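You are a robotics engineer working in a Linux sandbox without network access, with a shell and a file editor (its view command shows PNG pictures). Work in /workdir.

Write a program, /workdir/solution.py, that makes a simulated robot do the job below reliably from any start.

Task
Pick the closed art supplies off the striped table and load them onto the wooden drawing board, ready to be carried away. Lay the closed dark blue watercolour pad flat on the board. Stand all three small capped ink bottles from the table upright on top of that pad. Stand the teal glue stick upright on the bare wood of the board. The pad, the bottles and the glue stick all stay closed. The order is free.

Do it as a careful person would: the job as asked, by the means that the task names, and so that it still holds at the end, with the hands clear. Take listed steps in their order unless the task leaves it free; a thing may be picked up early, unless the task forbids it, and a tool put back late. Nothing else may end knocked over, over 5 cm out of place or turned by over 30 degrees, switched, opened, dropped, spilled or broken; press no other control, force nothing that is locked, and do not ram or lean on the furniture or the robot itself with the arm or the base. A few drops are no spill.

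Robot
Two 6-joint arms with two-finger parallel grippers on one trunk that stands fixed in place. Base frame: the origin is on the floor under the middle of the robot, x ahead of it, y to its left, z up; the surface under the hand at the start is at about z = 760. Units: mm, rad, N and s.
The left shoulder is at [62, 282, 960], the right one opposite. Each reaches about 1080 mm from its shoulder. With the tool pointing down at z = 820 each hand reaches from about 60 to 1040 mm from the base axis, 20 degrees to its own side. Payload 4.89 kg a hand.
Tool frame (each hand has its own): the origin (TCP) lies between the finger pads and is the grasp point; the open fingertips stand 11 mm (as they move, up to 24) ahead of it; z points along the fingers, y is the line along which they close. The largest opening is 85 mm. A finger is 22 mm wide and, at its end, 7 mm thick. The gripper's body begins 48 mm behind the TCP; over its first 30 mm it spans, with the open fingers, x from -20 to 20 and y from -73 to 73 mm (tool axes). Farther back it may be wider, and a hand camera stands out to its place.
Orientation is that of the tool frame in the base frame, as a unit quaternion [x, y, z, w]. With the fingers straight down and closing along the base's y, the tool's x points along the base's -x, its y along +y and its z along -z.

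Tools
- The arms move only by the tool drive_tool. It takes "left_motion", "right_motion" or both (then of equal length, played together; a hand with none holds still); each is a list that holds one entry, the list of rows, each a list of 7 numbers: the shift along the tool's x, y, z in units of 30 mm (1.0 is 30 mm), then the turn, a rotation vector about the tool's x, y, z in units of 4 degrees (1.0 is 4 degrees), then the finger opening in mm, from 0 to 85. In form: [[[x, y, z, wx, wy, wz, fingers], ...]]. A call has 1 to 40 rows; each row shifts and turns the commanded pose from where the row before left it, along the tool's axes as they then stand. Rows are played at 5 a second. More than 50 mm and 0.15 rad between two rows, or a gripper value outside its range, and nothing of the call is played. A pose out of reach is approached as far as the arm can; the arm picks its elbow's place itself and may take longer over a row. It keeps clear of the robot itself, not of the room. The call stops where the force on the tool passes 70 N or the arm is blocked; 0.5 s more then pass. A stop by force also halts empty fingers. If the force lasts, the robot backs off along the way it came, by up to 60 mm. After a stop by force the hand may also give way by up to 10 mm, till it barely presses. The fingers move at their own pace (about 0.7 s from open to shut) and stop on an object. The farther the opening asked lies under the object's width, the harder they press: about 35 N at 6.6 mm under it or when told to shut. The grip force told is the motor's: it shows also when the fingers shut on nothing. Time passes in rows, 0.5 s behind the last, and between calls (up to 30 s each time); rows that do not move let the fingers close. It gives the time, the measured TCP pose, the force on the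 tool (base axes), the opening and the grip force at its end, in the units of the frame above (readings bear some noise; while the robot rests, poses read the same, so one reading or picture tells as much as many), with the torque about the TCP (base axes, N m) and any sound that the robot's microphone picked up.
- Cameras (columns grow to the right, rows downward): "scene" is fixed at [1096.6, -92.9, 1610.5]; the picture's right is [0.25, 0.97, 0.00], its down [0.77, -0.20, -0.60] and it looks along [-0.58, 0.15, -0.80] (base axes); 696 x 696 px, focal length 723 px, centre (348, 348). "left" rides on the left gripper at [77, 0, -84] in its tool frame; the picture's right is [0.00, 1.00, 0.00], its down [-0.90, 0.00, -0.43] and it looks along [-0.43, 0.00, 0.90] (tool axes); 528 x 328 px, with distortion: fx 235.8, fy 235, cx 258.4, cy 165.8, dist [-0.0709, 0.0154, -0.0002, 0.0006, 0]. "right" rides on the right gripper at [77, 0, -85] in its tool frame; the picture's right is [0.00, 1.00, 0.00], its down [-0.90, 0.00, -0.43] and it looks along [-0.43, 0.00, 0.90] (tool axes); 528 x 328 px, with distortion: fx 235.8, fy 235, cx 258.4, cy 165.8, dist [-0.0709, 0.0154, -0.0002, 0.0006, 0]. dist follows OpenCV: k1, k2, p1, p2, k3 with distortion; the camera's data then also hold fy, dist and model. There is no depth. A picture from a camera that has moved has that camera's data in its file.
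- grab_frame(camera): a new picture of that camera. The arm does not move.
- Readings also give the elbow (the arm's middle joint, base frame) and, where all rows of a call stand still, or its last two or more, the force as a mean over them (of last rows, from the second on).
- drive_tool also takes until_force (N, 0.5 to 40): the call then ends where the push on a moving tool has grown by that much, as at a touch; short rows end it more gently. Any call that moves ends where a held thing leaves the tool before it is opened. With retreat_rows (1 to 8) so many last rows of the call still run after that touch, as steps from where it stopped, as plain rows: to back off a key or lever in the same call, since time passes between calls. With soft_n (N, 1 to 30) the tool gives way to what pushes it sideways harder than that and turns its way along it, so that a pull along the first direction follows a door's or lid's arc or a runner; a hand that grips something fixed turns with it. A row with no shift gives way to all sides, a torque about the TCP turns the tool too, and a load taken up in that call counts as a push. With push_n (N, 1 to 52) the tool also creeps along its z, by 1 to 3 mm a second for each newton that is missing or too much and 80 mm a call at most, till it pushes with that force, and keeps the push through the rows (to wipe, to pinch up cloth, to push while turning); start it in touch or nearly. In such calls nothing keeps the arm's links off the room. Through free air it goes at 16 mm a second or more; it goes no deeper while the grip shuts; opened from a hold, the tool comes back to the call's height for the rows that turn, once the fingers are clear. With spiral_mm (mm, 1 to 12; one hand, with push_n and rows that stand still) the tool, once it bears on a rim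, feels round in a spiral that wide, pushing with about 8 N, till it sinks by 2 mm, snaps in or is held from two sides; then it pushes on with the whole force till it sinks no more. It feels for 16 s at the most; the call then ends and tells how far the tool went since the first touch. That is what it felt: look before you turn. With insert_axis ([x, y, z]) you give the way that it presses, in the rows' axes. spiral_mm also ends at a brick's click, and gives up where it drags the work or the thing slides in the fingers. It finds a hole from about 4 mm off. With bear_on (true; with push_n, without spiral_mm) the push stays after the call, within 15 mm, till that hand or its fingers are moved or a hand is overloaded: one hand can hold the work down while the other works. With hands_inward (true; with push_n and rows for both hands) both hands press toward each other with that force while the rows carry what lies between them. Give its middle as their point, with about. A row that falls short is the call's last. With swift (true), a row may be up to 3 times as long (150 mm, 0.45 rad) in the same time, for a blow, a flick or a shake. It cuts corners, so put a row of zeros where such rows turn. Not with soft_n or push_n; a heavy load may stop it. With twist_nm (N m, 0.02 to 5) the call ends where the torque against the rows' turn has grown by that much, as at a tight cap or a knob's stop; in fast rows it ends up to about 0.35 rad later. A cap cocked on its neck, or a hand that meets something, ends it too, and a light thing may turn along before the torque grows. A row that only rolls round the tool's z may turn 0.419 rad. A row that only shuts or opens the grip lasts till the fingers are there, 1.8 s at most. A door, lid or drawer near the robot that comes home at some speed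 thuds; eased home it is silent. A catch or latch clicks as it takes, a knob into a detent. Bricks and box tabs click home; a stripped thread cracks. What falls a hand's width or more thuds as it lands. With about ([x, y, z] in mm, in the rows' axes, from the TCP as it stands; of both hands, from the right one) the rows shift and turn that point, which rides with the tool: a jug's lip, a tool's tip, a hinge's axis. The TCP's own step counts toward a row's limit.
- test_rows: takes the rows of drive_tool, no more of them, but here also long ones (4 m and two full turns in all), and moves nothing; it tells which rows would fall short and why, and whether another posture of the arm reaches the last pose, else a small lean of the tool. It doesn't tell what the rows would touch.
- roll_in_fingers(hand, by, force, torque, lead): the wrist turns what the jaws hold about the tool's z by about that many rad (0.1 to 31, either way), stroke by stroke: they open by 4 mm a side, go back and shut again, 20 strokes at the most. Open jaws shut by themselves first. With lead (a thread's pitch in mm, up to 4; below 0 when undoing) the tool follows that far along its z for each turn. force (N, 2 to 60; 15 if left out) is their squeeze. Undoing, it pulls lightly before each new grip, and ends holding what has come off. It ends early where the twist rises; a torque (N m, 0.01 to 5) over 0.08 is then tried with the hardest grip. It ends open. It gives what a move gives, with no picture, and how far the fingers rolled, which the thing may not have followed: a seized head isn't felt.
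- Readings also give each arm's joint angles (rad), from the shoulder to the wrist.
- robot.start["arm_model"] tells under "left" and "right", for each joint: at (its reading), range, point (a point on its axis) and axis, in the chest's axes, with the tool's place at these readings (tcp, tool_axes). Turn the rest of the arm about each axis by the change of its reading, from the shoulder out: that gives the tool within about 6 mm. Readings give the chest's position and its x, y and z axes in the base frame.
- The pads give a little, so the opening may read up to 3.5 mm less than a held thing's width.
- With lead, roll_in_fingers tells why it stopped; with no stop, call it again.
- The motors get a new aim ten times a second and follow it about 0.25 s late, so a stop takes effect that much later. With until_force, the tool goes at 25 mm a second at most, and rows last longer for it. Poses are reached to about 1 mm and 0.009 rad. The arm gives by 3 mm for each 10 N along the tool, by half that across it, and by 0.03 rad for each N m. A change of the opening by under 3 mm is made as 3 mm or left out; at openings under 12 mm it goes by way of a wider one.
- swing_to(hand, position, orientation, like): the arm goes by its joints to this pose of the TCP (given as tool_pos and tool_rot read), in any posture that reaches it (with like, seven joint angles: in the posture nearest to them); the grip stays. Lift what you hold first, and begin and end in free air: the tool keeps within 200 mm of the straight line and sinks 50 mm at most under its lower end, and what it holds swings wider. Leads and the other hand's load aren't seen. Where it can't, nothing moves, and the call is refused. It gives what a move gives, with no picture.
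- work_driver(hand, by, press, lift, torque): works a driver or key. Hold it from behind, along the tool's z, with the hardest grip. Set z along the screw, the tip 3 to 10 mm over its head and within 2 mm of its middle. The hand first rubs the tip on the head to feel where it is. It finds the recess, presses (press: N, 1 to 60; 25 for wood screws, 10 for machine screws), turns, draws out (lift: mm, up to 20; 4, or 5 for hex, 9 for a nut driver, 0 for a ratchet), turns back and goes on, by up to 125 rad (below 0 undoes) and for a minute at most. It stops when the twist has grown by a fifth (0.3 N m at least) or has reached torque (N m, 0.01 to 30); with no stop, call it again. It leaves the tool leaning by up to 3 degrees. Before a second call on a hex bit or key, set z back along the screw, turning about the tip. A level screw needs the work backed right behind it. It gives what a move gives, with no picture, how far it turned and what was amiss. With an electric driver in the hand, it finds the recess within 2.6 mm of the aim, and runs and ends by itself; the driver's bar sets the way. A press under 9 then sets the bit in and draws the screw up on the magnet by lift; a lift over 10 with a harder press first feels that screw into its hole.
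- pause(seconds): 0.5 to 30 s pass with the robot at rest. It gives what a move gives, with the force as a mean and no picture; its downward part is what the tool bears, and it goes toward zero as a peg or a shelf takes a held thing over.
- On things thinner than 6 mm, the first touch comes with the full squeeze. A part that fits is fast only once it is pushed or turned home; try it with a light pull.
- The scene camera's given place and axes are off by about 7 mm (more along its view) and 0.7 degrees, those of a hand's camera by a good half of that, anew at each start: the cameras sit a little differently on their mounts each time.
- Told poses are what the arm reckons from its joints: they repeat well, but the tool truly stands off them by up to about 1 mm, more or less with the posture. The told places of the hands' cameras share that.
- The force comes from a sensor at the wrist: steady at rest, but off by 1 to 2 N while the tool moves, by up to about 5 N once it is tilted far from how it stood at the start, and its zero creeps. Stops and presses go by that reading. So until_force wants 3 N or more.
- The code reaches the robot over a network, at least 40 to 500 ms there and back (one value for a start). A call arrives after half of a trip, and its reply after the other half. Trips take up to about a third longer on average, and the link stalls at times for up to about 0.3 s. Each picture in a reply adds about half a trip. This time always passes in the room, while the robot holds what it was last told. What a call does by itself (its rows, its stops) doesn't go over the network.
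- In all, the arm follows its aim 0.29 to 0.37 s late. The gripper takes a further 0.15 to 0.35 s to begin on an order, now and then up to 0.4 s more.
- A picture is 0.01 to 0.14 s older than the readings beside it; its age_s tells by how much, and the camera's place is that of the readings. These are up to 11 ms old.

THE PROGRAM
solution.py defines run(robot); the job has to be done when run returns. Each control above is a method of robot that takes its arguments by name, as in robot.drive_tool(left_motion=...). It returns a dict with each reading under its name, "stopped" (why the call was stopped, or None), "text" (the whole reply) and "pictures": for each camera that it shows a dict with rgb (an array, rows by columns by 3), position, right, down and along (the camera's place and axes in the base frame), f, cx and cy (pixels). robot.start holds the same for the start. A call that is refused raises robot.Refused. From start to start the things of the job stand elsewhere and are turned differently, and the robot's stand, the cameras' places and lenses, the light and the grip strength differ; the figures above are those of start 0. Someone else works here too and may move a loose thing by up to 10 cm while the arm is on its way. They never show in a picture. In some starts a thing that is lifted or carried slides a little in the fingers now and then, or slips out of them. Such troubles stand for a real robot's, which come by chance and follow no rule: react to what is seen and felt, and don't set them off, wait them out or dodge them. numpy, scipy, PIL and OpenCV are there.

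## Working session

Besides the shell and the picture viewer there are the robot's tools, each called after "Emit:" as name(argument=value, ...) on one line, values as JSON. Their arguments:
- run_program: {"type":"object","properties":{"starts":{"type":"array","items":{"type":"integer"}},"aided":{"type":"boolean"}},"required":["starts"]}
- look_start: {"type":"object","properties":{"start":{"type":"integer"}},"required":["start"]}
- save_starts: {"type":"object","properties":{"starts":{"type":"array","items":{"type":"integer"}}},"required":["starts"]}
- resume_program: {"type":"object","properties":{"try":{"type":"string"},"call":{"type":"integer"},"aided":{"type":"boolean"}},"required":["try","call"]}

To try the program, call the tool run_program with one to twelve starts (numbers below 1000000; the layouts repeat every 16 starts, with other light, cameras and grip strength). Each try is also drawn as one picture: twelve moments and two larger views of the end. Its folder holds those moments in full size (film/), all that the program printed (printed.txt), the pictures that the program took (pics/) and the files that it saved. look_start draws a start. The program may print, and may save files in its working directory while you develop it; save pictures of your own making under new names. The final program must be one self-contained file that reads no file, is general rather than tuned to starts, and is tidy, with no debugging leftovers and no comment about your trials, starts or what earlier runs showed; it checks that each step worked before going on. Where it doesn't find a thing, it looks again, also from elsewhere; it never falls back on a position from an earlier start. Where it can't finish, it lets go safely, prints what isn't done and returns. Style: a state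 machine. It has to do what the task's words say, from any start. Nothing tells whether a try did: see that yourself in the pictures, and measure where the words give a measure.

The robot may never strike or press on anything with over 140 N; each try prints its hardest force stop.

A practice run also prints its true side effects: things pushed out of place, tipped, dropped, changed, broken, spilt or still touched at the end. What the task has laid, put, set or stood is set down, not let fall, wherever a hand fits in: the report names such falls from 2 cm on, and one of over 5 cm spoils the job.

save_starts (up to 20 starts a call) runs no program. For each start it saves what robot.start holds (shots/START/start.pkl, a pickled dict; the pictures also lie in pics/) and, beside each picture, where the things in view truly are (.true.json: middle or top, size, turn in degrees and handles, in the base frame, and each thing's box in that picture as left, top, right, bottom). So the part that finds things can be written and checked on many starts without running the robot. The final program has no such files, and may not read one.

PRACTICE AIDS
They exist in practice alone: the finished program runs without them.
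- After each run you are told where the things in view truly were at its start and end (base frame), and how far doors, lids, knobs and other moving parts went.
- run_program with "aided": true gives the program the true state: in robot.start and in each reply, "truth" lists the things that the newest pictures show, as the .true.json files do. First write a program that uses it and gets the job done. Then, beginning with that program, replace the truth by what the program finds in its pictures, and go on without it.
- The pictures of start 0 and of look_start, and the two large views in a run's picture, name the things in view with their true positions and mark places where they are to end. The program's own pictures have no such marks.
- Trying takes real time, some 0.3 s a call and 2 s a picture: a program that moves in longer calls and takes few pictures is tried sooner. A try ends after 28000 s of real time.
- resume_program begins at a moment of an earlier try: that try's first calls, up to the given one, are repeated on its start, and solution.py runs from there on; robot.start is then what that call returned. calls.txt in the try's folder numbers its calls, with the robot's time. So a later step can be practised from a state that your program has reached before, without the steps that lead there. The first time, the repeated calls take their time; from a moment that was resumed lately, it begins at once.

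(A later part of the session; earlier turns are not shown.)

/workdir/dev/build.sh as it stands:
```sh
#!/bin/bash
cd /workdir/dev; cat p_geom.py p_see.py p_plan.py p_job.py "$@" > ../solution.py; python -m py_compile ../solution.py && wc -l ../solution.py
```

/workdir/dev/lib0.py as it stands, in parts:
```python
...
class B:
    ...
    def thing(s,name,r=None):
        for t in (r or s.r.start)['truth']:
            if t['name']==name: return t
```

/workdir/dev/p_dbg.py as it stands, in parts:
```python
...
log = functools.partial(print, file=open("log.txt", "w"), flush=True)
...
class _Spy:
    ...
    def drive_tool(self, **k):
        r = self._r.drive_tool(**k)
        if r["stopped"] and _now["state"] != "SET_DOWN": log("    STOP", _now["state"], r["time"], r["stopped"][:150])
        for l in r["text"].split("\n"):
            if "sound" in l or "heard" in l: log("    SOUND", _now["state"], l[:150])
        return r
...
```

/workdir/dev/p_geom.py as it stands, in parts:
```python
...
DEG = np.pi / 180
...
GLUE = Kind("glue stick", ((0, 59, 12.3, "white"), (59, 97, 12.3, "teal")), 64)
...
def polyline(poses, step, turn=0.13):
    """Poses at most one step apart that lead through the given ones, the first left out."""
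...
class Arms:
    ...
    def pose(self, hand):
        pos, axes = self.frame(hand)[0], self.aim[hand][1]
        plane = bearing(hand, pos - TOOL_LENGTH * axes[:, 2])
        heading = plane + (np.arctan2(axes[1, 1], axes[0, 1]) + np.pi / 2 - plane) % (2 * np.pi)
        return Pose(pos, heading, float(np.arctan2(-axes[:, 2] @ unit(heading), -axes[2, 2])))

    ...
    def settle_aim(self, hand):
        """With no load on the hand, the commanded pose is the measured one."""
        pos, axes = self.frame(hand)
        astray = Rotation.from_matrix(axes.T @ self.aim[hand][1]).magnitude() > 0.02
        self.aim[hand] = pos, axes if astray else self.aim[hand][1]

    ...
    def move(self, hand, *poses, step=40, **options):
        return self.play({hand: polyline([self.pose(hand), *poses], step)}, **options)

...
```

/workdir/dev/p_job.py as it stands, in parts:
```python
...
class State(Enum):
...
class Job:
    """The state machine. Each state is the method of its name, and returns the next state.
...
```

```bash
cd /workdir/runs; for r in 255 242 214; do echo == $r; grep -v "round\|slab CARRY\|GRIP >\|CARRY >" 021_start$r/log.txt | cut -c1-200; done; grep "STOP\|SOUND\|ABORT" 021_*/log.txt | cut -c1-140; for f in 021_*/log.txt; do echo $f $(grep "^CALIB\|^SURVEY" $f | sed 's/.*\(\[0\.[^]]*\] \[0\.[^]]*\]\)$/\1/' | head -1) "|" $(grep "^CALIB\|^SURVEY" $f | sed 's/.*\(\[0\.[^]]*\] \[0\.[^]]*\]\)$/\1/' | tail -1) "| min round" $(grep "round REACH" $f | awk '{print $3}' | sort -n | head -1) "slab" $(grep "slab CARRY" $f | awk '{print $4}' | sort -n | head -1); done
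```

```text
== 255
CALIBRATE t=18 ([538, -42, 760], 170) ([573, 331, 760], 79) i[700, 49, 792] i[569, -211, 792] i[680, -251, 792] g[899, 263, 808] [0.75 0.66 0.62 0.25] [0.75 0.19]
  mounts [-3.   1.2 -3.1  0.2  0.   0. ] [-0.8  2.4 -5.6 -0.2 -0.1  0.2] [[-0.06, 0.0, 120.08], [-0.04, 0.01, 122.85]]
PLAN pad [537.5 -42.  760. ] -10 j 72 g 14 slant 0.0 z 805.0 -> [561.5 270.1 766. ] 79
    slab REACH_PAD blue 0.92 [2. 0.] 0.0
    STOP REACH_PAD 38.6 stopped in row 21 (left hand): the force on the tool changed by as much as was asked; the commanded pose now lies on the row's line, as far along as t
  ABORT REACH_PAD
SURVEY t=55 ([566, 10, 760], 168) ([572, 332, 760], 79) i[699, 50, 792] i[570, -212, 792] i[680, -251, 792] g[899, 263, 808] [0.75 0.66 0.61] [0.74]
PLAN left i[699, 50, 792] h/l 160 0 -> [790. 210. 760.] 174 0 z 826
  SET_DOWN > LEAVE w 41.6 gf 26.5 dz -0.1
SURVEY t=89 ([566, 10, 760], 168) ([573, 332, 760], 79) i[791, 209, 792] i[572, -210, 792] i[680, -251, 792] g[899, 263, 808] [0.71 0.67 0.62] [0.75]
PLAN pad [566.5  10.  760. ] 168 j 72 g 14 slant 0.0 z 784.0 -> [561.3 270.6 766. ] 79
    slab REACH_PAD blue 0.92 [-0.5  1.5] -0.2
    slab REACH_PAD blue 0.92 [0.  5.5] 0.5
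  GRIP_PAD > CARRY_PAD gap 204.0 [-17.    3.6   3.6] [15.7 -3.8 -0.3]
  CARRY_PAD > LAY_PAD gap 203.9 [ 2.  15.9 -0.3] [ -1.6 -16.3  -0.7]
  LAY_PAD > LEAVE_PAD gap 203.6 [ 3.2 16.5 -0.5] [ -3.5 -16.9   2.1]
SURVEY t=135 ([560, 268, 766], 79) ([572, 331, 760], 79) i[791, 209, 792] i[572, -210, 792] i[680, -251, 792] g[898, 263, 808] [0.71 0.67 0.61 0.06] [0.75]
PLAN left i[791, 209, 792] h/l 174 0 -> [544.6 324.4 778.5] 185 0 z 826
  SET_DOWN > LEAVE w 41.6 gf 26.7 dz -0.2
SURVEY t=169 ([560, 268, 766], 79) ([573, 331, 760], 79) i[544, 323, 810] i[571, -210, 792] i[680, -252, 792] g[899, 263, 808] [0.73 0.66 0.61 0.07] [0.75]
PLAN right i[571, -210, 792] h/l 188 0 -> [586.  263.7 778.5] 283 0 z 826
  SET_DOWN > LEAVE w 41.6 gf 26.4 dz -0.5
SURVEY t=204 ([560, 268, 766], 79) ([573, 331, 760], 79) i[584, 262, 810] i[544, 323, 810] i[680, -251, 792] g[899, 263, 808] [0.75 0.72 0.62 0.10] [0.74]
PLAN right i[680, -251, 792] h/l 183 0 -> [525.3 222.2 778.5] 224 0 z 826
  SET_DOWN > LEAVE w 42.0 gf 26.7 dz -0.5
SURVEY t=240 ([560, 268, 766], 79) ([573, 332, 760], 79) i[584, 262, 810] i[544, 323, 810] i[522, 221, 810] g[899, 263, 808] [0.74 0.71 0.62 0.10] [0.74]
PLAN left g[899, 263, 808] h/l 178 0 -> [654.8 422.9 766. ] 193 0 z 860
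  SET_DOWN > LEAVE w 24.4 gf 26.4 dz -0.4
SURVEY t=276 ([560, 268, 766], 80) ([573, 332, 760], 79) i[584, 262, 810] i[544, 323, 810] i[523, 220, 810] g[654, 421, 814] [0.75 0.70 0.60] [0.67]
== 242
CALIBRATE t=18 ([549, -50, 760], 104) ([582, 288, 760], 0) i[702, 50, 792] i[681, -250, 792] i[571, -210, 792] g[853, 463, 808] [0.74 0.66 0.63 0.26] [0.77 0.20]
  mounts [  2.8  -2.2 -12.9   0.1   0.1   0. ] [ 0.9  1.8  0.7  0.3 -0.4 -0.1] [[-0.01, 0.01, 132.73], [0.05, 0.0, 125.49]]
PLAN pad [549.  -50.5 760. ] 104 j 72 g 14 slant 0.0 z 784.0 -> [582.  288.5 766. ] 90
    slab REACH_PAD blue 0.92 [ 0.5 -1. ] 0.2
    slab REACH_PAD blue 0.95 [0. 0.] 0.5
  GRIP_PAD > CARRY_PAD gap 203.4 [-4.8 18.6  2.6] [  3.7 -19.9   0.5]
  CARRY_PAD > LAY_PAD gap 203.8 [ 0.2 18.3 -0.7] [  0.  -19.7  -0.4]
  LAY_PAD > LEAVE_PAD gap 203.9 [ 1.2 17.  -0.6] [ -0.7 -16.3   3.5]
SURVEY t=70 ([582, 286, 766], 90) ([581, 288, 760], 0) i[702, 50, 792] i[573, -210, 792] i[681, -250, 792] g[853, 463, 808] [0.73 0.69 0.64 0.10] [0.76]
PLAN left i[702, 50, 792] h/l 160 0 -> [555.2 337.8 778.5] 186 0 z 826
  SET_DOWN > LEAVE w 41.7 gf 32.3 dz -0.5
SURVEY t=110 ([581, 286, 766], 91) ([581, 288, 760], 0) i[554, 337, 810] i[572, -210, 792] i[681, -250, 792] g[853, 463, 808] [0.70 0.68 0.64 0.11] [0.76]
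PLAN left i[572, -210, 792] h/l 139 0 -> [607.  286.8 778.5] 165 0 z 826
  SET_DOWN > LEAVE w 41.0 gf 24.8 dz 6.8
SURVEY t=150 ([582, 286, 766], 91) ([582, 289, 760], 0) i[606, 288, 810] i[554, 338, 810] i[681, -250, 792] g[854, 464, 808] [0.78 0.70 0.64 0.12] [0.75]
PLAN right i[681, -250, 792] h/l 183 0 -> [556.7 234.1 778.5] 223 0 z 826
    STOP CARRY 167.3 stopped in row 5 (right hand): the held thing left the tool; the commanded pose is now the measured one
SURVEY t=184 ([581, 287, 766], 91) ([581, 288, 760], 0) i[606, 288, 810] i[656, -145, 792] i[554, 338, 810] g[853, 463, 808] [0.78 0.70 0.69 0.12] [0.76]
PLAN right i[656, -145, 792] h/l 193 0 -> [555.7 234.6 778.5] 223 0 z 826
  SET_DOWN > LEAVE w 41.0 gf 25.5 dz 0.3
SURVEY t=222 ([581, 290, 766], 91) ([581, 289, 760], 0) i[606, 288, 810] i[557, 235, 810] i[554, 338, 810] g[853, 463, 808] [0.76 0.71 0.70 0.11] [0.76]
PLAN left g[853, 463, 808] h/l 193 0 -> [721. 384. 766.] 189 0 z 860
  SET_DOWN > LEAVE w 24.6 gf 31.8 dz 0.3
SURVEY t=260 ([582, 286, 766], 90) ([581, 288, 760], 0) i[607, 287, 810] i[556, 235, 810] i[554, 337, 810] g[722, 384, 814] [0.75 0.72 0.69 0.11] [0.67]
== 214
CALIBRATE t=15 ([497, -97, 760], 176) ([597, 286, 760], 80) i[649, 51, 792] i[518, -210, 792] i[628, -251, 792] g[867, 232, 808] [0.72 0.67 0.67 0.26] [0.75 0.20]
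  mounts [ 3.3 -4.2 -2.1  0.2  0.2  0.2] [ 2.3 -1.3  1.6  0.4  0.4 -0.2] [[0.03, -0.0, 106.41], [-0.02, 0.03, 88.82]]
PLAN pad [497. -97. 760.] -4 j 72 g 14 slant 0.0 z 784.0 -> [586.2 225.4 766. ] 80
    slab REACH_PAD blue 0.93 [0.5 0. ] 0.0
    slab REACH_PAD blue 0.94 [  0. -10.] -2.1
  GRIP_PAD > CARRY_PAD gap 204.4 [18.3 -1.7 -1.4] [-18.4   2.3   1.6]
  CARRY_PAD > LAY_PAD gap 204.5 [ 3.8 15.5 -0.7] [ -4.4 -15.6  -1.2]
  LAY_PAD > LEAVE_PAD gap 204.5 [ 4.3 14.3  1.2] [ -4.6 -16.4   1.8]
SURVEY t=65 ([586, 224, 766], 80) ([596, 287, 760], 80) i[649, 51, 792] i[629, -251, 792] i[520, -211, 792] g[868, 232, 808] [0.70 0.69 0.64 0.11] [0.74]
PLAN left i[649, 51, 792] h/l 159 0 -> [568.9 279.7 778.5] 179 0 z 826
    STOP CARRY 78.8 stopped in row 4 (left hand): the held thing left the tool; the commanded pose is now the measured one
SURVEY t=92 ([586, 224, 766], 80) ([596, 288, 760], 80) i[648, 52, 792] i[520, -210, 792] i[628, -250, 792] g[867, 233, 808] [0.72 0.66 0.64 0.10] [0.74]
PLAN left i[648, 52, 792] h/l 159 0 -> [568.7 280.2 778.5] 179 0 z 826
  SET_DOWN > LEAVE w 40.6 gf 23.4 dz 1.3
SURVEY t=125 ([586, 224, 766], 80) ([596, 287, 760], 80) i[571, 281, 810] i[628, -251, 792] i[519, -211, 792] g[868, 232, 808] [0.79 0.65 0.63 0.12] [0.74]
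PLAN right i[519, -211, 792] h/l 189 0 -> [611.1 219.6 778.5] 280 0 z 826
  SET_DOWN > LEAVE w 41.3 gf 25.6 dz 0.2
SURVEY t=159 ([586, 224, 766], 80) ([596, 288, 760], 80) i[572, 281, 810] i[612, 218, 810] i[628, -251, 792] g[868, 232, 808] [0.78 0.65 0.64 0.11] [0.73]
PLAN right i[628, -251, 792] h/l 184 0 -> [551.1 177.2 778.5] 221 0 z 826
    STOP CARRY 173.5 stopped in row 6 (right hand): the held thing left the tool; the commanded pose is now the measured one
SURVEY t=185 ([586, 224, 766], 80) ([596, 288, 760], 80) i[572, 281, 810] i[608, -130, 792] i[612, 218, 810] g[867, 233, 808] [0.78 0.70 0.64 0.09] [0.74]
PLAN right i[608, -130, 792] h/l 195 0 -> [551.1 177.7 778.5] 221 0 z 826
  SET_DOWN > LEAVE w 40.6 gf 25.9 dz -0.1
SURVEY t=218 ([586, 224, 766], 80) ([596, 288, 760], 80) i[572, 281, 810] i[552, 179, 810] i[612, 218, 810] g[868, 232, 808] [0.77 0.71 0.64 0.08] [0.73]
PLAN left g[868, 232, 808] h/l 176 0 -> [677.5 379.6 766. ] 189 0 z 860
  SET_DOWN > LEAVE w 24.3 gf 25.8 dz 0.6
SURVEY t=250 ([586, 224, 766], 80) ([596, 288, 760], 80) i[572, 281, 810] i[552, 178, 810] i[612, 218, 810] g[678, 379, 814] [0.78 0.70 0.63 0.11] [0.66]
021_start214/log.txt:    STOP CARRY 78.8 stopped in row 4 (left hand): the held thing left the tool; the commanded pose is now the measured 
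021_start214/log.txt:    STOP CARRY 173.5 stopped in row 6 (right hand): the held thing left the tool; the commanded pose is now the measure
021_start242/log.txt:    STOP CARRY 167.3 stopped in row 5 (right hand): the held thing left the tool; the commanded pose is now the measure
021_start255/log.txt:    STOP REACH_PAD 38.6 stopped in row 21 (left hand): the force on the tool changed by as much as was asked; the comma
021_start255/log.txt:  ABORT REACH_PAD
021_start202/log.txt [0.75 0.64 0.63 0.20] [0.75 0.19] | [0.77 0.71 0.56 0.01] [0.69] | min round 0.57 slab 0.89
021_start203/log.txt [0.75 0.65 0.64 0.31] [0.75 0.18] | [0.73 0.65 0.65 0.02] [0.68] | min round 0.71 slab 0.83
021_start214/log.txt [0.72 0.67 0.67 0.26] [0.75 0.20] | [0.78 0.70 0.63 0.11] [0.66] | min round 0.55 slab 0.78
021_start215/log.txt [0.76 0.67 0.65 0.30] [0.69 0.17] | [0.71 0.66 0.63 0.21] [0.70] | min round 0.47 slab 0.94
021_start219/log.txt [0.75 0.65 0.62 0.31] [0.77 0.19] | [0.72 0.65 0.63 0.06] [0.69] | min round 0.73 slab 0.85
021_start227/log.txt [0.75 0.68 0.63 0.23] [0.67 0.17] | [0.78 0.76 0.66] [0.67] | min round 0.57 slab 0.85
021_start229/log.txt [0.73 0.66 0.63 0.13] [0.73 0.16] | [0.72 0.71 0.66 0.08] [0.68] | min round 0.71 slab 0.89
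021_start239/log.txt [0.72 0.65 0.64 0.24] [0.76 0.21] | [0.74 0.67 0.66] [0.69] | min round 0.59 slab 0.76
021_start242/log.txt [0.74 0.66 0.63 0.26] [0.77 0.20] | [0.75 0.72 0.69 0.11] [0.67] | min round 0.62 slab 0.78
021_start244/log.txt [0.76 0.68 0.65 0.37] [0.76 0.22] | [0.77 0.74 0.71 0.19] [0.70] | min round 0.62 slab 0.94
021_start250/log.txt [0.78 0.66 0.65 0.21] [0.75 0.20] | [0.76 0.74 0.60 0.02] [0.68] | min round 0.53 slab 0.79
021_start255/log.txt [0.75 0.66 0.62 0.25] [0.75 0.19] | [0.75 0.70 0.60] [0.67] | min round 0.57 slab 0.77
```

```bash
cd /workdir/dev; cat > p_inj2.py <<'E'

# ---- development fault injection (not part of the final program)
_carry, _inj = Job.carry, {"n": Counter()}
def carry(self):
    p, a = self.plan, self.arms
    r = np.random.default_rng(int(a.robot.start["pictures"]["left"]["rgb"].sum()))
    kind = p.thing.kind
    _inj["n"][kind] += 1
    if kind is not GLUE or _inj["n"][kind] != 1: return _carry(self)
    a.move(p.hand, p.way[0], step=12)
    path = polyline(p.way, 25); k = int(r.integers(1, max(2, int(0.7 * len(path)))))
    lean = r.choice([-1, 1]) * 8 * DEG
    path = [replace(q, lean=q.lean + lean * min(1, (i + 1) / 2)) for i, q in enumerate(path)]
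    rows = a.rows(p.hand, path[:k + 3] + path[min(k + 2, len(path) - 1):][:1] * 2)
    for row in rows[k:]: row[6] += 14
    a.reading = a.robot.drive_tool(**{p.hand + "_motion": [rows[:40]]}); a.settle_aim(p.hand)
    log("  INJECT drop", kind.name, "row", k, "of", len(path), "lean", round(lean / DEG), a.pose(p.hand).pos)
    return State.LEAVE
Job.carry = carry
E
./build.sh p_dbg.py p_inj2.py
```

```text
1307 ../solution.py
```

Emit:
run_program(starts=[611,613,615,618,612,622,620,634], aided=true)

```text
start 611: the program ran to its end; ended at 280 s after 163 calls; force stops 0; side effects: none; picture: runs/022_start611/film.png
truly, at the start (base frame, mm): small watercolour block middle [583.0, -77.0, 765.0], turned 8.0 degrees; drawing board middle [651.0, 273.0, 763.0], turned -123.0 degrees; red ink bottle middle [620.0, -260.0, 791.0], turned -90.0 degrees; green ink bottle middle [730.0, -300.0, 791.0], turned -90.0 degrees; blue ink bottle middle [750.0, 0.0, 791.0], turned -90.0 degrees; glue stick middle [1040.0, 153.0, 808.0], turned -104.0 degrees; lid middle [620.0, -260.0, 818.0], turned -90.0 degrees; small watercolour block cover middle [583.0, -79.0, 772.0], turned to -0.0 degrees (shut 0.0, open 180.0); lid middle [730.0, -300.0, 818.0], turned -90.0 degrees; lid middle [750.0, 0.0, 818.0], turned -90.0 degrees; paper towel middle [870.0, -145.0, 760.0], its own corners [[817.0, -64.0, 761.0], [790.0, -201.0, 760.0], [923.0, -227.0, 760.0], [949.0, -89.0, 761.0]], 0% lying open; mixing flap middle [890.0, -215.0, 772.0], turned to 180.0 degrees (shut 0.0, open 180.0)
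truly, at the end (base frame, mm): small watercolour block middle [618.0, 191.0, 771.0], turned 147.0 degrees; drawing board middle [651.0, 273.0, 763.0], turned -123.0 degrees; red ink bottle middle [676.0, 182.0, 809.0], turned -57.0 degrees; green ink bottle middle [606.0, 168.0, 809.0], turned -37.0 degrees; blue ink bottle middle [588.0, 242.0, 809.0], turned -74.0 degrees; glue stick middle [761.0, 328.0, 814.0], turned -16.0 degrees; lid middle [588.0, 242.0, 836.0], turned -74.0 degrees; lid middle [606.0, 168.0, 836.0], turned -37.0 degrees; lid middle [676.0, 182.0, 836.0], turned -57.0 degrees; small watercolour block cover middle [619.0, 192.0, 778.0], turned to -0.0 degrees (shut 0.0, open 180.0)
truly, parts that move: small watercolour block cover turns from 0 (shut) to 180 (open) degrees: -0 at the start, -0 to -0 on the way, -0 at the end; mixing flap turns from 0 (shut) to 180 (open) degrees: 180 at the start, 180 to 180 on the way, 180 at the end; brush drawer slides from 0 (shut) to 300 (open) mm: 0 at the start, 0 to 0 on the way, 0 at the end; tube drawer slides from 0 (shut) to 300 (open) mm: 0 at the start, 0 to 0 on the way, 0 at the end
Done.

start 613: the program ran to its end; ended at 260 s after 162 calls; force stops 0; side effects: none; picture: runs/022_start613/film.png
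truly, at the start (base frame, mm): small watercolour block middle [557.0, -174.0, 765.0], turned 162.0 degrees; drawing board middle [625.0, 144.0, 763.0], turned 177.0 degrees; red ink bottle middle [570.0, -310.0, 791.0], turned -90.0 degrees; green ink bottle middle [680.0, -350.0, 791.0], turned -90.0 degrees; blue ink bottle middle [700.0, -50.0, 791.0], turned -90.0 degrees; glue stick middle [1031.0, 75.0, 808.0], turned -75.0 degrees; lid middle [570.0, -310.0, 818.0], turned -90.0 degrees; lid middle [680.0, -350.0, 818.0], turned -90.0 degrees; small watercolour block cover middle [557.0, -173.0, 772.0], turned to -0.0 degrees (shut 0.0, open 180.0); lid middle [700.0, -50.0, 818.0], turned -90.0 degrees; mixing dish middle [795.0, -460.0, 767.0], turned -87.0 degrees; mixing flap middle [840.0, -265.0, 772.0], turned to 180.0 degrees (shut 0.0, open 180.0)
truly, at the end (base frame, mm): small watercolour block middle [623.0, 143.0, 771.0], turned 87.0 degrees; drawing board middle [625.0, 144.0, 763.0], turned 178.0 degrees; red ink bottle middle [652.0, 141.0, 809.0], turned -113.0 degrees; green ink bottle middle [597.0, 91.0, 809.0], turned -50.0 degrees; blue ink bottle middle [601.0, 196.0, 809.0], turned -70.0 degrees; glue stick middle [765.0, 138.0, 814.0], turned 3.0 degrees; lid middle [601.0, 196.0, 836.0], turned -70.0 degrees; lid middle [652.0, 141.0, 836.0], turned -113.0 degrees; lid middle [597.0, 91.0, 836.0], turned -50.0 degrees; small watercolour block cover middle [624.0, 143.0, 778.0], turned to -0.0 degrees (shut 0.0, open 180.0)
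truly, parts that move: small watercolour block cover turns from 0 (shut) to 180 (open) degrees: -0 at the start, -0 to -0 on the way, -0 at the end; mixing flap turns from 0 (shut) to 180 (open) degrees: 180 at the start, 180 to 180 on the way, 180 at the end; brush drawer slides from 0 (shut) to 300 (open) mm: 0 at the start, 0 to 0 on the way, 0 at the end; tube drawer slides from 0 (shut) to 300 (open) mm: 0 at the start, 0 to 0 on the way, 0 at the end
Done.

start 615: the program ran to its end; ended at 300 s after 182 calls; force stops 0; side effects: none; picture: runs/022_start615/film.png
truly, at the start (base frame, mm): small watercolour block middle [507.0, -18.0, 765.0], turned 179.0 degrees; drawing board middle [550.0, 266.0, 763.0], turned -172.0 degrees; red ink bottle middle [520.0, -260.0, 791.0], turned -90.0 degrees; green ink bottle middle [630.0, -300.0, 791.0], turned -90.0 degrees; blue ink bottle middle [650.0, 0.0, 791.0], turned -90.0 degrees; glue stick middle [1012.0, 150.0, 808.0], turned 19.0 degrees; lid middle [630.0, -300.0, 818.0], turned -90.0 degrees; lid middle [520.0, -260.0, 818.0], turned -90.0 degrees; lid middle [650.0, 0.0, 818.0], turned -90.0 degrees; mixing flap middle [790.0, -215.0, 772.0], turned to 180.0 degrees (shut 0.0, open 180.0); mixing dish middle [745.0, -410.0, 767.0], turned -87.0 degrees; paper towel middle [770.0, -145.0, 760.0], its own corners [[717.0, -64.0, 761.0], [690.0, -201.0, 760.0], [823.0, -227.0, 760.0], [849.0, -89.0, 761.0]], 0% lying open; pearl green pan middle [860.0, -253.0, 767.0], turned -90.0 degrees; pearl blue pan middle [860.0, -237.0, 767.0], turned -90.0 degrees; silver pan middle [860.0, -221.0, 767.0], turned -90.0 degrees; bright gold pan middle [861.0, -205.0, 767.0],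 turned -90.0 degrees
truly, at the end (base frame, mm): small watercolour block middle [551.0, 266.0, 771.0], turned -82.0 degrees; drawing board middle [550.0, 266.0, 763.0], turned -172.0 degrees; red ink bottle middle [576.0, 266.0, 809.0], turned -109.0 degrees; green ink bottle middle [532.0, 209.0, 809.0], turned -45.0 degrees; blue ink bottle middle [518.0, 313.0, 809.0], turned -61.0 degrees; glue stick middle [693.0, 254.0, 814.0], turned 19.0 degrees; lid middle [518.0, 313.0, 836.0], turned -61.0 degrees; lid middle [576.0, 266.0, 836.0], turned -109.0 degrees; lid middle [532.0, 209.0, 836.0], turned -45.0 degrees; small watercolour block cover middle [549.0, 265.0, 778.0], turned to -0.0 degrees (shut 0.0, open 180.0); paper towel middle [770.0, -145.0, 760.0], its own corners [[717.0, -64.0, 761.0], [690.0, -201.0, 760.0], [823.0, -227.0, 760.0], [849.0, -89.0, 761.0]], 0% lying open
truly, parts that move: mixing flap turns from 0 (shut) to 180 (open) degrees: 180 at the start, 180 to 180 on the way, 180 at the end; small watercolour block cover turns from 0 (shut) to 180 (open) degrees: -0 at the start, -0 to -0 on the way, -0 at the end; brush drawer slides from 0 (shut) to 300 (open) mm: 0 at the start, 0 to 0 on the way, 0 at the end; water mister trigger turns from 0 (shut) to 20 (open) degrees: -0 at the start, -0 to -0 on the way, -0 at the end
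Done.

start 618: the program ran to its end; ended at 333 s after 163 calls; force stops 0; side effects: none; picture: runs/022_start618/film.png
truly, at the start (base frame, mm): small watercolour block middle [561.0, -68.0, 765.0], turned -9.0 degrees; drawing board middle [581.0, 389.0, 763.0], turned 93.0 degrees; red ink bottle middle [570.0, -260.0, 791.0], turned -90.0 degrees; green ink bottle middle [680.0, -300.0, 791.0], turned -90.0 degrees; blue ink bottle middle [700.0, 0.0, 791.0], turned -90.0 degrees; glue stick middle [1068.0, 211.0, 808.0], turned -47.0 degrees; lid middle [570.0, -260.0, 818.0], turned -90.0 degrees; lid middle [680.0, -300.0, 818.0], turned -90.0 degrees; small watercolour block cover middle [561.0, -70.0, 772.0], turned to -0.0 degrees (shut 0.0, open 180.0); lid middle [700.0, 0.0, 818.0], turned -90.0 degrees; paper towel middle [820.0, -145.0, 760.0], its own corners [[767.0, -64.0, 761.0], [740.0, -201.0, 760.0], [873.0, -227.0, 760.0], [899.0, -89.0, 761.0]], 0% lying open; mixing flap middle [840.0, -215.0, 772.0], turned to 180.0 degrees (shut 0.0, open 180.0); mixing dish middle [795.0, -410.0, 767.0], turned -87.0 degrees; pearl pink pan middle [911.0, -173.0, 767.0], turned -90.0 degrees; deep gold pan middle [911.0, -157.0, 767.0], turned -90.0 degrees; pale gold pan middle [911.0, -189.0, 767.0], turned -90.0 degrees
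truly, at the end (base frame, mm): small watercolour block middle [623.0, 329.0, 771.0], turned 93.0 degrees; drawing board middle [581.0, 389.0, 763.0], turned 93.0 degrees; red ink bottle middle [650.0, 330.0, 809.0], turned -57.0 degrees; green ink bottle middle [602.0, 275.0, 809.0], turned -45.0 degrees; blue ink bottle middle [594.0, 378.0, 809.0], turned -57.0 degrees; glue stick middle [639.0, 498.0, 814.0], turned 159.0 degrees; lid middle [594.0, 378.0, 836.0], turned -57.0 degrees; lid middle [602.0, 275.0, 836.0], turned -45.0 degrees; lid middle [650.0, 330.0, 836.0], turned -57.0 degrees; small watercolour block cover middle [624.0, 329.0, 778.0], turned to -0.0 degrees (shut 0.0, open 180.0)
truly, parts that move: small watercolour block cover turns from 0 (shut) to 180 (open) degrees: -0 at the start, -0 to -0 on the way, -0 at the end; mixing flap turns from 0 (shut) to 180 (open) degrees: 180 at the start, 180 to 180 on the way, 180 at the end; brush drawer slides from 0 (shut) to 300 (open) mm: 0 at the start, 0 to 0 on the way, 0 at the end; tube drawer slides from 0 (shut) to 300 (open) mm: 0 at the start, 0 to 0 on the way, 0 at the end; water mister trigger turns from 0 (shut) to 20 (open) degrees: -0 at the start, -0 to -0 on the way, -0 at the end
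Done.

start 612: the program ran to its end; ended at 304 s after 182 calls; force stops 0; side effects: none; picture: runs/022_start612/film.png
truly, at the start (base frame, mm): small watercolour block middle [537.0, -45.0, 765.0], turned -114.0 degrees; drawing board middle [734.0, 279.0, 763.0], turned -175.0 degrees; red ink bottle middle [570.0, -260.0, 791.0], turned -90.0 degrees; green ink bottle middle [680.0, -300.0, 791.0], turned -90.0 degrees; blue ink bottle middle [700.0, 0.0, 791.0], turned -90.0 degrees; glue stick middle [955.0, 204.0, 808.0], turned -16.0 degrees; lid middle [570.0, -260.0, 818.0], turned -90.0 degrees; lid middle [680.0, -300.0, 818.0], turned -90.0 degrees; small watercolour block cover middle [536.0, -45.0, 772.0], turned to -0.0 degrees (shut 0.0, open 180.0); lid middle [700.0, 0.0, 818.0], turned -90.0 degrees; paper towel middle [820.0, -145.0, 760.0], its own corners [[767.0, -64.0, 761.0], [740.0, -201.0, 760.0], [873.0, -227.0, 760.0], [899.0, -89.0, 761.0]], 0% lying open; mixing flap middle [840.0, -215.0, 772.0], turned to 180.0 degrees (shut 0.0, open 180.0)
truly, at the end (base frame, mm): small watercolour block middle [650.0, 272.0, 771.0], turned -86.0 degrees; drawing board middle [734.0, 279.0, 763.0], turned -175.0 degrees; red ink bottle middle [625.0, 216.0, 809.0], turned -54.0 degrees; green ink bottle middle [674.0, 273.0, 809.0], turned 26.0 degrees; blue ink bottle middle [619.0, 320.0, 809.0], turned -63.0 degrees; glue stick middle [844.0, 224.0, 814.0], turned -13.0 degrees; lid middle [619.0, 320.0, 836.0], turned -63.0 degrees; lid middle [625.0, 216.0, 836.0], turned -54.0 degrees; lid middle [674.0, 273.0, 836.0], turned 26.0 degrees; small watercolour block cover middle [648.0, 271.0, 778.0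], turned to -0.0 degrees (shut 0.0, open 180.0)
truly, parts that move: small watercolour block cover turns from 0 (shut) to 180 (open) degrees: -0 at the start, -0 to -0 on the way, -0 at the end; mixing flap turns from 0 (shut) to 180 (open) degrees: 180 at the start, 180 to 180 on the way, 180 at the end; tube drawer slides from 0 (shut) to 300 (open) mm: 0 at the start, 0 to 0 on the way, 0 at the end; brush drawer slides from 0 (shut) to 300 (open) mm: 0 at the start, 0 to 0 on the way, 0 at the end
Done.

start 622: the program ran to its end; ended at 367 s after 181 calls; force stops 0; side effects: none; picture: runs/022_start622/film.png
truly, at the start (base frame, mm): small watercolour block middle [540.0, -46.0, 765.0], turned -41.0 degrees; drawing board middle [632.0, 322.0, 763.0], turned -171.0 degrees; red ink bottle middle [570.0, -260.0, 791.0], turned -90.0 degrees; green ink bottle middle [680.0, -300.0, 791.0], turned -90.0 degrees; blue ink bottle middle [700.0, 0.0, 791.0], turned -90.0 degrees; glue stick middle [976.0, 273.0, 808.0], turned -23.0 degrees; lid middle [570.0, -260.0, 818.0], turned -90.0 degrees; lid middle [680.0, -300.0, 818.0], turned -90.0 degrees; small watercolour block cover middle [539.0, -47.0, 772.0], turned to -0.0 degrees (shut 0.0, open 180.0); lid middle [700.0, 0.0, 818.0], turned -90.0 degrees; blank sheet middle [825.0, 590.0, 760.0], its own corners [[745.0, 667.0, 761.0], [756.0, 502.0, 761.0], [906.0, 513.0, 761.0], [894.0, 677.0, 761.0]], 0% lying open; mixing dish middle [795.0, -410.0, 767.0], turned -87.0 degrees; mixing flap middle [840.0, -215.0, 772.0], turned to 180.0 degrees (shut 0.0, open 180.0); paper towel middle [820.0, -145.0, 760.0], its own corners [[767.0, -64.0, 761.0], [740.0, -201.0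, 760.0], [873.0, -227.0, 760.0], [899.0, -89.0, 761.0]], 0% lying open
truly, at the end (base frame, mm): small watercolour block middle [591.0, 315.0, 771.0], turned -81.0 degrees; drawing board middle [632.0, 322.0, 763.0], turned -171.0 degrees; red ink bottle middle [614.0, 317.0, 809.0], turned -61.0 degrees; green ink bottle middle [575.0, 265.0, 809.0], turned -44.0 degrees; blue ink bottle middle [558.0, 361.0, 809.0], turned -107.0 degrees; glue stick middle [786.0, 249.0, 814.0], turned 23.0 degrees; lid middle [558.0, 361.0, 836.0], turned -107.0 degrees; lid middle [575.0, 265.0, 836.0], turned -44.0 degrees; lid middle [614.0, 317.0, 836.0], turned -61.0 degrees; small watercolour block cover middle [590.0, 315.0, 778.0], turned to -0.0 degrees (shut 0.0, open 180.0)
truly, parts that move: small watercolour block cover turns from 0 (shut) to 180 (open) degrees: -0 at the start, -0 to -0 on the way, -0 at the end; mixing flap turns from 0 (shut) to 180 (open) degrees: 180 at the start, 180 to 180 on the way, 180 at the end; brush drawer slides from 0 (shut) to 300 (open) mm: 0 at the start, 0 to 0 on the way, 0 at the end; tube drawer slides from 0 (shut) to 300 (open) mm: 0 at the start, 0 to 0 on the way, 0 at the end
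Done.

start 620: the program ran to its end; ended at 239 s after 144 calls; force stops 0; side effects: none; picture: runs/022_start620/film.png
truly, at the start (base frame, mm): small watercolour block middle [592.0, -99.0, 765.0], turned -91.0 degrees; drawing board middle [608.0, 329.0, 763.0], turned 179.0 degrees; red ink bottle middle [570.0, -260.0, 791.0], turned -90.0 degrees; green ink bottle middle [680.0, -300.0, 791.0], turned -90.0 degrees; blue ink bottle middle [700.0, 0.0, 791.0], turned -90.0 degrees; glue stick middle [900.0, 133.0, 808.0], turned -6.0 degrees; lid middle [680.0, -300.0, 818.0], turned -90.0 degrees; lid middle [570.0, -260.0, 818.0], turned -90.0 degrees; small watercolour block cover middle [590.0, -99.0, 772.0], turned to -0.0 degrees (shut 0.0, open 180.0); mixing flap middle [840.0, -215.0, 772.0], turned to 180.0 degrees (shut 0.0, open 180.0); lid middle [700.0, 0.0, 818.0], turned -90.0 degrees; mixing dish middle [795.0, -410.0, 767.0], turned -87.0 degrees; paper towel middle [820.0, -145.0, 760.0], its own corners [[767.0, -64.0, 761.0], [740.0, -201.0, 760.0], [873.0, -227.0, 760.0], [899.0, -89.0, 761.0]], 0% lying open; pearl green pan middle [910.0, -253.0, 767.0], turned -90.0 degrees; pearl blue pan middle [910.0, -237.0, 767.0], turned -90.0 degrees; silver pan middle [910.0, -221.0, 767.0], turned -90.0 degrees
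truly, at the end (base frame, mm): small watercolour block middle [608.0, 328.0, 771.0], turned -92.0 degrees; drawing board middle [608.0, 329.0, 763.0], turned 179.0 degrees; red ink bottle middle [631.0, 327.0, 809.0], turned -74.0 degrees; green ink bottle middle [578.0, 276.0, 809.0], turned -44.0 degrees; blue ink bottle middle [581.0, 379.0, 809.0], turned -61.0 degrees; glue stick middle [744.0, 232.0, 814.0], turned -18.0 degrees; lid middle [581.0, 379.0, 836.0], turned -61.0 degrees; lid middle [578.0, 276.0, 836.0], turned -44.0 degrees; lid middle [631.0, 327.0, 836.0], turned -74.0 degrees; small watercolour block cover middle [606.0, 328.0, 778.0], turned to -0.0 degrees (shut 0.0, open 180.0)
truly, parts that move: small watercolour block cover turns from 0 (shut) to 180 (open) degrees: -0 at the start, -0 to -0 on the way, -0 at the end; mixing flap turns from 0 (shut) to 180 (open) degrees: 180 at the start, 180 to 180 on the way, 180 at the end; tube drawer slides from 0 (shut) to 300 (open) mm: 0 at the start, 0 to 0 on the way, 0 at the end
Done.

start 634: the program ran to its end; ended at 418 s after 182 calls; force stops 0; side effects: none; picture: runs/022_start634/film.png
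truly, at the start (base frame, mm): small watercolour block middle [561.0, -68.0, 765.0], turned -9.0 degrees; drawing board middle [581.0, 389.0, 763.0], turned 93.0 degrees; red ink bottle middle [570.0, -260.0, 791.0], turned -90.0 degrees; green ink bottle middle [680.0, -300.0, 791.0], turned -90.0 degrees; blue ink bottle middle [700.0, 0.0, 791.0], turned -90.0 degrees; glue stick middle [1068.0, 211.0, 808.0], turned -47.0 degrees; lid middle [570.0, -260.0, 818.0], turned -90.0 degrees; small watercolour block cover middle [561.0, -70.0, 772.0], turned to -0.0 degrees (shut 0.0, open 180.0); lid middle [700.0, 0.0, 818.0], turned -90.0 degrees; lid middle [680.0, -300.0, 818.0], turned -90.0 degrees; paper towel middle [820.0, -145.0, 760.0], its own corners [[767.0, -64.0, 761.0], [740.0, -201.0, 760.0], [873.0, -227.0, 760.0], [899.0, -89.0, 761.0]], 0% lying open; mixing flap middle [840.0, -215.0, 772.0], turned to 180.0 degrees (shut 0.0, open 180.0)
truly, at the end (base frame, mm): small watercolour block middle [624.0, 330.0, 771.0], turned 93.0 degrees; drawing board middle [581.0, 389.0, 763.0], turned 93.0 degrees; red ink bottle middle [650.0, 333.0, 809.0], turned -58.0 degrees; green ink bottle middle [601.0, 275.0, 809.0], turned -46.0 degrees; blue ink bottle middle [596.0, 380.0, 809.0], turned -57.0 degrees; glue stick middle [492.0, 246.0, 814.0], turned 21.0 degrees; lid middle [596.0, 380.0, 836.0], turned -57.0 degrees; lid middle [601.0, 275.0, 836.0], turned -46.0 degrees; lid middle [650.0, 333.0, 836.0], turned -58.0 degrees; small watercolour block cover middle [626.0, 330.0, 778.0], turned to -0.0 degrees (shut 0.0, open 180.0)
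truly, parts that move: small watercolour block cover turns from 0 (shut) to 180 (open) degrees: -0 at the start, -0 to -0 on the way, -0 at the end; mixing flap turns from 0 (shut) to 180 (open) degrees: 180 at the start, 180 to 180 on the way, 180 at the end; brush drawer slides from 0 (shut) to 300 (open) mm: 0 at the start, 0 to 0 on the way, 0 at the end; tube drawer slides from 0 (shut) to 300 (open) mm: 0 at the start, 0 to 0 on the way, 0 at the end; water mister trigger turns from 0 (shut) to 20 (open) degrees: -0 at the start, -0 to -0 on the way, -0 at the end
Done.
```

```bash
cd /workdir/runs; for f in 022_*/log.txt; do echo == $f; sed -n '/INJECT/,$p' $f | grep -v "slab CARRY\|CARRY >" | sed 's/(\[.*) i\[.*g\[/g[/' | cut -c1-130 | paste -sd'|' | sed 's/  */ /g'; done; grep "STOP\|SOUND\|ABORT" 022_*/log.txt | cut -c1-130
```

```text
== 022_start611/log.txt
 INJECT drop glue stick row 4 of 14 lean -8 [901.4 239.9 860.6]|SURVEY t=206 g[872, 210, 772]L177 [0.82 0.73 0.72 0.25] [0.79L 0.14]|PLAN left g[872, 210, 772]L177 h/l 177 35 -> [870. 270. 760.] 269 -55 z 823| round REACH 0.90 [1. 0.]| GRIP > CARRY w 24.8 gf 21.7 | SET_DOWN > LEAVE w 24.8 gf 22.0 dz -0.8|SURVEY t=245 g[871, 272, 808] [0.81 0.74 0.73 0.25] [0.74]|PLAN left g[871, 272, 808] h/l 179 0 -> [761.2 327.7 766. ] 183 0 z 860| round REACH 0.84 [0. 0.]| round REACH 0.91 [0. 0.]| GRIP > CARRY w 24.8 gf 22.5 | SET_DOWN > LEAVE w 24.8 gf 22.2 dz -0.7|SURVEY t=279 g[761, 329, 814] [0.81 0.73 0.73] [0.69]
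== 022_start612/log.txt
 INJECT drop glue stick row 3 of 6 lean 8 [844.3 224.4 861. ]|SURVEY t=270 g[899, 216, 814] [0.75 0.75 0.68 0.06] [0.71]|PLAN left g[899, 216, 814] h/l 175 0 -> [843.4 224. 766. ] 176 0 z 860| round REACH 0.77 [-1. 0.]| round REACH 0.90 [-1. 0.]| GRIP > CARRY w 24.8 gf 16.0 | SET_DOWN > LEAVE w 24.8 gf 15.8 dz 0.3|SURVEY t=303 g[843, 224, 814] [0.75 0.74 0.68] [0.68]
== 022_start613/log.txt
 INJECT drop glue stick row 3 of 12 lean -8 [897.2 75.7 860.1]|SURVEY t=189 g[866, 82, 772]L177 [0.72 0.70 0.65] [0.70L 0.17]|PLAN left g[866, 82, 772]L177 h/l 177 35 -> [900. 140. 760.] 260 -55 z 823| round REACH 0.81 [0. 1.]| GRIP > CARRY w 24.8 gf 19.0 | SET_DOWN > LEAVE w 24.8 gf 19.1 dz -3.1|SURVEY t=227 g[902, 138, 808] [0.72 0.70 0.66] [0.72]|PLAN left g[902, 138, 808] h/l 185 15 -> [765.4 138. 766. ] 168 15 z 860| round REACH 0.88 [-1. 1.]| round REACH 0.87 [-2. 2.]| GRIP > CARRY w 24.8 gf 19.7 | SET_DOWN > LEAVE w 24.8 gf 19.2 dz 0.5|SURVEY t=259 g[765, 138, 814] [0.73 0.70 0.67] [0.70]
== 022_start615/log.txt
 INJECT drop glue stick row 8 of 14 lean -8 [769.6 183.2 860.8]|SURVEY t=231 g[772, 323, 772]L168 [0.67 0.67 0.64 -0.00] [0.71L 0.07]|PLAN left g[772, 323, 772]L168 h/l 169 35 -> [790. 260. 760.] 253 -55 z 823| round REACH 0.84 [5. 0.]| GRIP > CARRY w 25.0 gf 31.2 | SET_DOWN > LEAVE w 24.6 gf 30.2 dz -1.9|SURVEY t=267 g[789, 255, 808] [0.67 0.67 0.64] [0.72]|PLAN left g[789, 255, 808] h/l 178 0 -> [693. 253.3 766. ] 177 0 z 860| round REACH 0.81 [0. 1.]| round REACH 0.91 [-1. 1.]| GRIP > CARRY w 25.0 gf 31.7 | SET_DOWN > LEAVE w 25.0 gf 31.2 dz -0.2|SURVEY t=300 g[692, 254, 814] [0.67 0.66 0.65 0.17] [0.64]
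== 022_start618/log.txt
 INJECT drop glue stick row 14 of 22 lean 8 [737.1 432.5 862.6]|SURVEY t=247 g[764, 459, 772]L125 [0.74 0.68 0.65 0.02] [0.75L 0.09]|PLAN left g[764, 459, 772]L125 h/l 126 35 -> [850. 440. 760.] 266 -55 z 823| round REACH 0.81 [ 3. -3.]| GRIP > CARRY w 25.4 gf 19.9 | SET_DOWN > LEAVE w 25.4 gf 19.5 dz 3.1|SURVEY t=292 g[848, 441, 808] [0.74 0.68 0.67 0.02] [0.77]|PLAN left g[848, 441, 808] h/l 191 0 -> [638.8 496.9 766. ] 201 0 z 860| round REACH 0.85 [0. 0.]| round REACH 0.92 [ 0. -1.]| GRIP > CARRY w 25.0 gf 19.9 | SET_DOWN > LEAVE w 25.0 gf 19.7 dz 0.1|SURVEY t=331 g[639, 499, 814] [0.74 0.68 0.67 0.02] [0.68]
== 022_start620/log.txt
 INJECT drop glue stick row 2 of 8 lean 8 [802.6 194.7 859.4]|SURVEY t=204 g[853, 168, 808] [0.73 0.71 0.68] [0.74]|PLAN left g[853, 168, 808] h/l 172 0 -> [744. 231.1 766. ] 175 0 z 860| round REACH 0.83 [0. 1.]| round REACH 0.94 [-1. 1.]| GRIP > CARRY w 24.7 gf 20.5 | SET_DOWN > LEAVE w 24.7 gf 20.3 dz 3.2|SURVEY t=238 g[743, 233, 814] [0.73 0.71 0.66] [0.68]
== 022_start622/log.txt
 INJECT drop glue stick row 3 of 8 lean -8 [832.8 255.9 860.8]|SURVEY t=279 g[825, 258, 778]L180 [0.73 0.70 0.60 0.29] [0.76L 0.20]|PLAN left g[825, 258, 778]L180 h/l 180 35 -> [890. 190. 760.] 263 -55 z 823| round REACH 0.87 [3. 1.]| GRIP > CARRY w 25.2 gf 30.0 | SET_DOWN > LEAVE w 25.2 gf 29.3 dz 0.5|SURVEY t=325 g[890, 191, 808] [0.73 0.71 0.60 0.29] [0.73]|PLAN left g[890, 191, 808] h/l 174 0 -> [784.6 249.9 766. ] 177 0 z 860| round REACH 0.85 [0. 0.]| round REACH 0.95 [0. 0.]| GRIP > CARRY w 24.4 gf 23.0 | SET_DOWN > LEAVE w 24.4 gf 22.8 dz 2.6|SURVEY t=365 g[786, 250, 814] [0.73 0.70 0.59 0.28] [0.71]
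== 022_start634/log.txt
 INJECT drop glue stick row 13 of 22 lean -8 [753.9 418. 862.2]|SURVEY t=275 g[723, 402, 778]L165 [0.76 0.71 0.63 0.13] [0.71L 0.16]|PLAN left g[723, 402, 778]L165 h/l 166 -20 -> [683.9 -20.6 772.3] 155 -20 z 824| round REACH 0.76 [-2. -1.]| GRIP > CARRY w 24.8 gf 19.6 | SET_DOWN > LEAVE w 24.5 gf 20.7 dz 6.7|SURVEY t=320 g[645, -3, 772]L154 [0.76 0.71 0.65 0.05] [0.80L 0.10]|PLAN left g[645, -3, 772]L154 h/l 154 35 -> [640. -80. 760.] 224 -55 z 823| round REACH 0.83 [2. 0.]| GRIP > CARRY w 24.5 gf 20.5 | SET_DOWN > LEAVE w 24.5 gf 20.5 dz -0.6|SURVEY t=369 g[642, -78, 808] [0.76 0.70 0.65 0.15] [0.69]|PLAN right g[642, -78, 808] h/l 199 0 -> [491.7 246.2 766. ] 227 0 z 860| round REACH 0.78 [0. 0.]| round REACH 0.90 [-1. 0.]| GRIP > CARRY w 24.5 gf 19.7 | SET_DOWN > LEAVE w 24.5 gf 19.9 dz -0.3|SURVEY t=415 g[492, 247, 814] [0.76 0.71 0.62 0.17] [0.63]
022_start612/log.txt:    STOP REACH_PAD 34.4 stopped in row 21 (right hand): the force on the tool changed by as much as was asked
022_start612/log.txt:  ABORT REACH_PAD
022_start622/log.txt:    STOP CARRY 97.0 stopped in row 6 (left hand): the held thing left the tool; the commanded pose is now the
```

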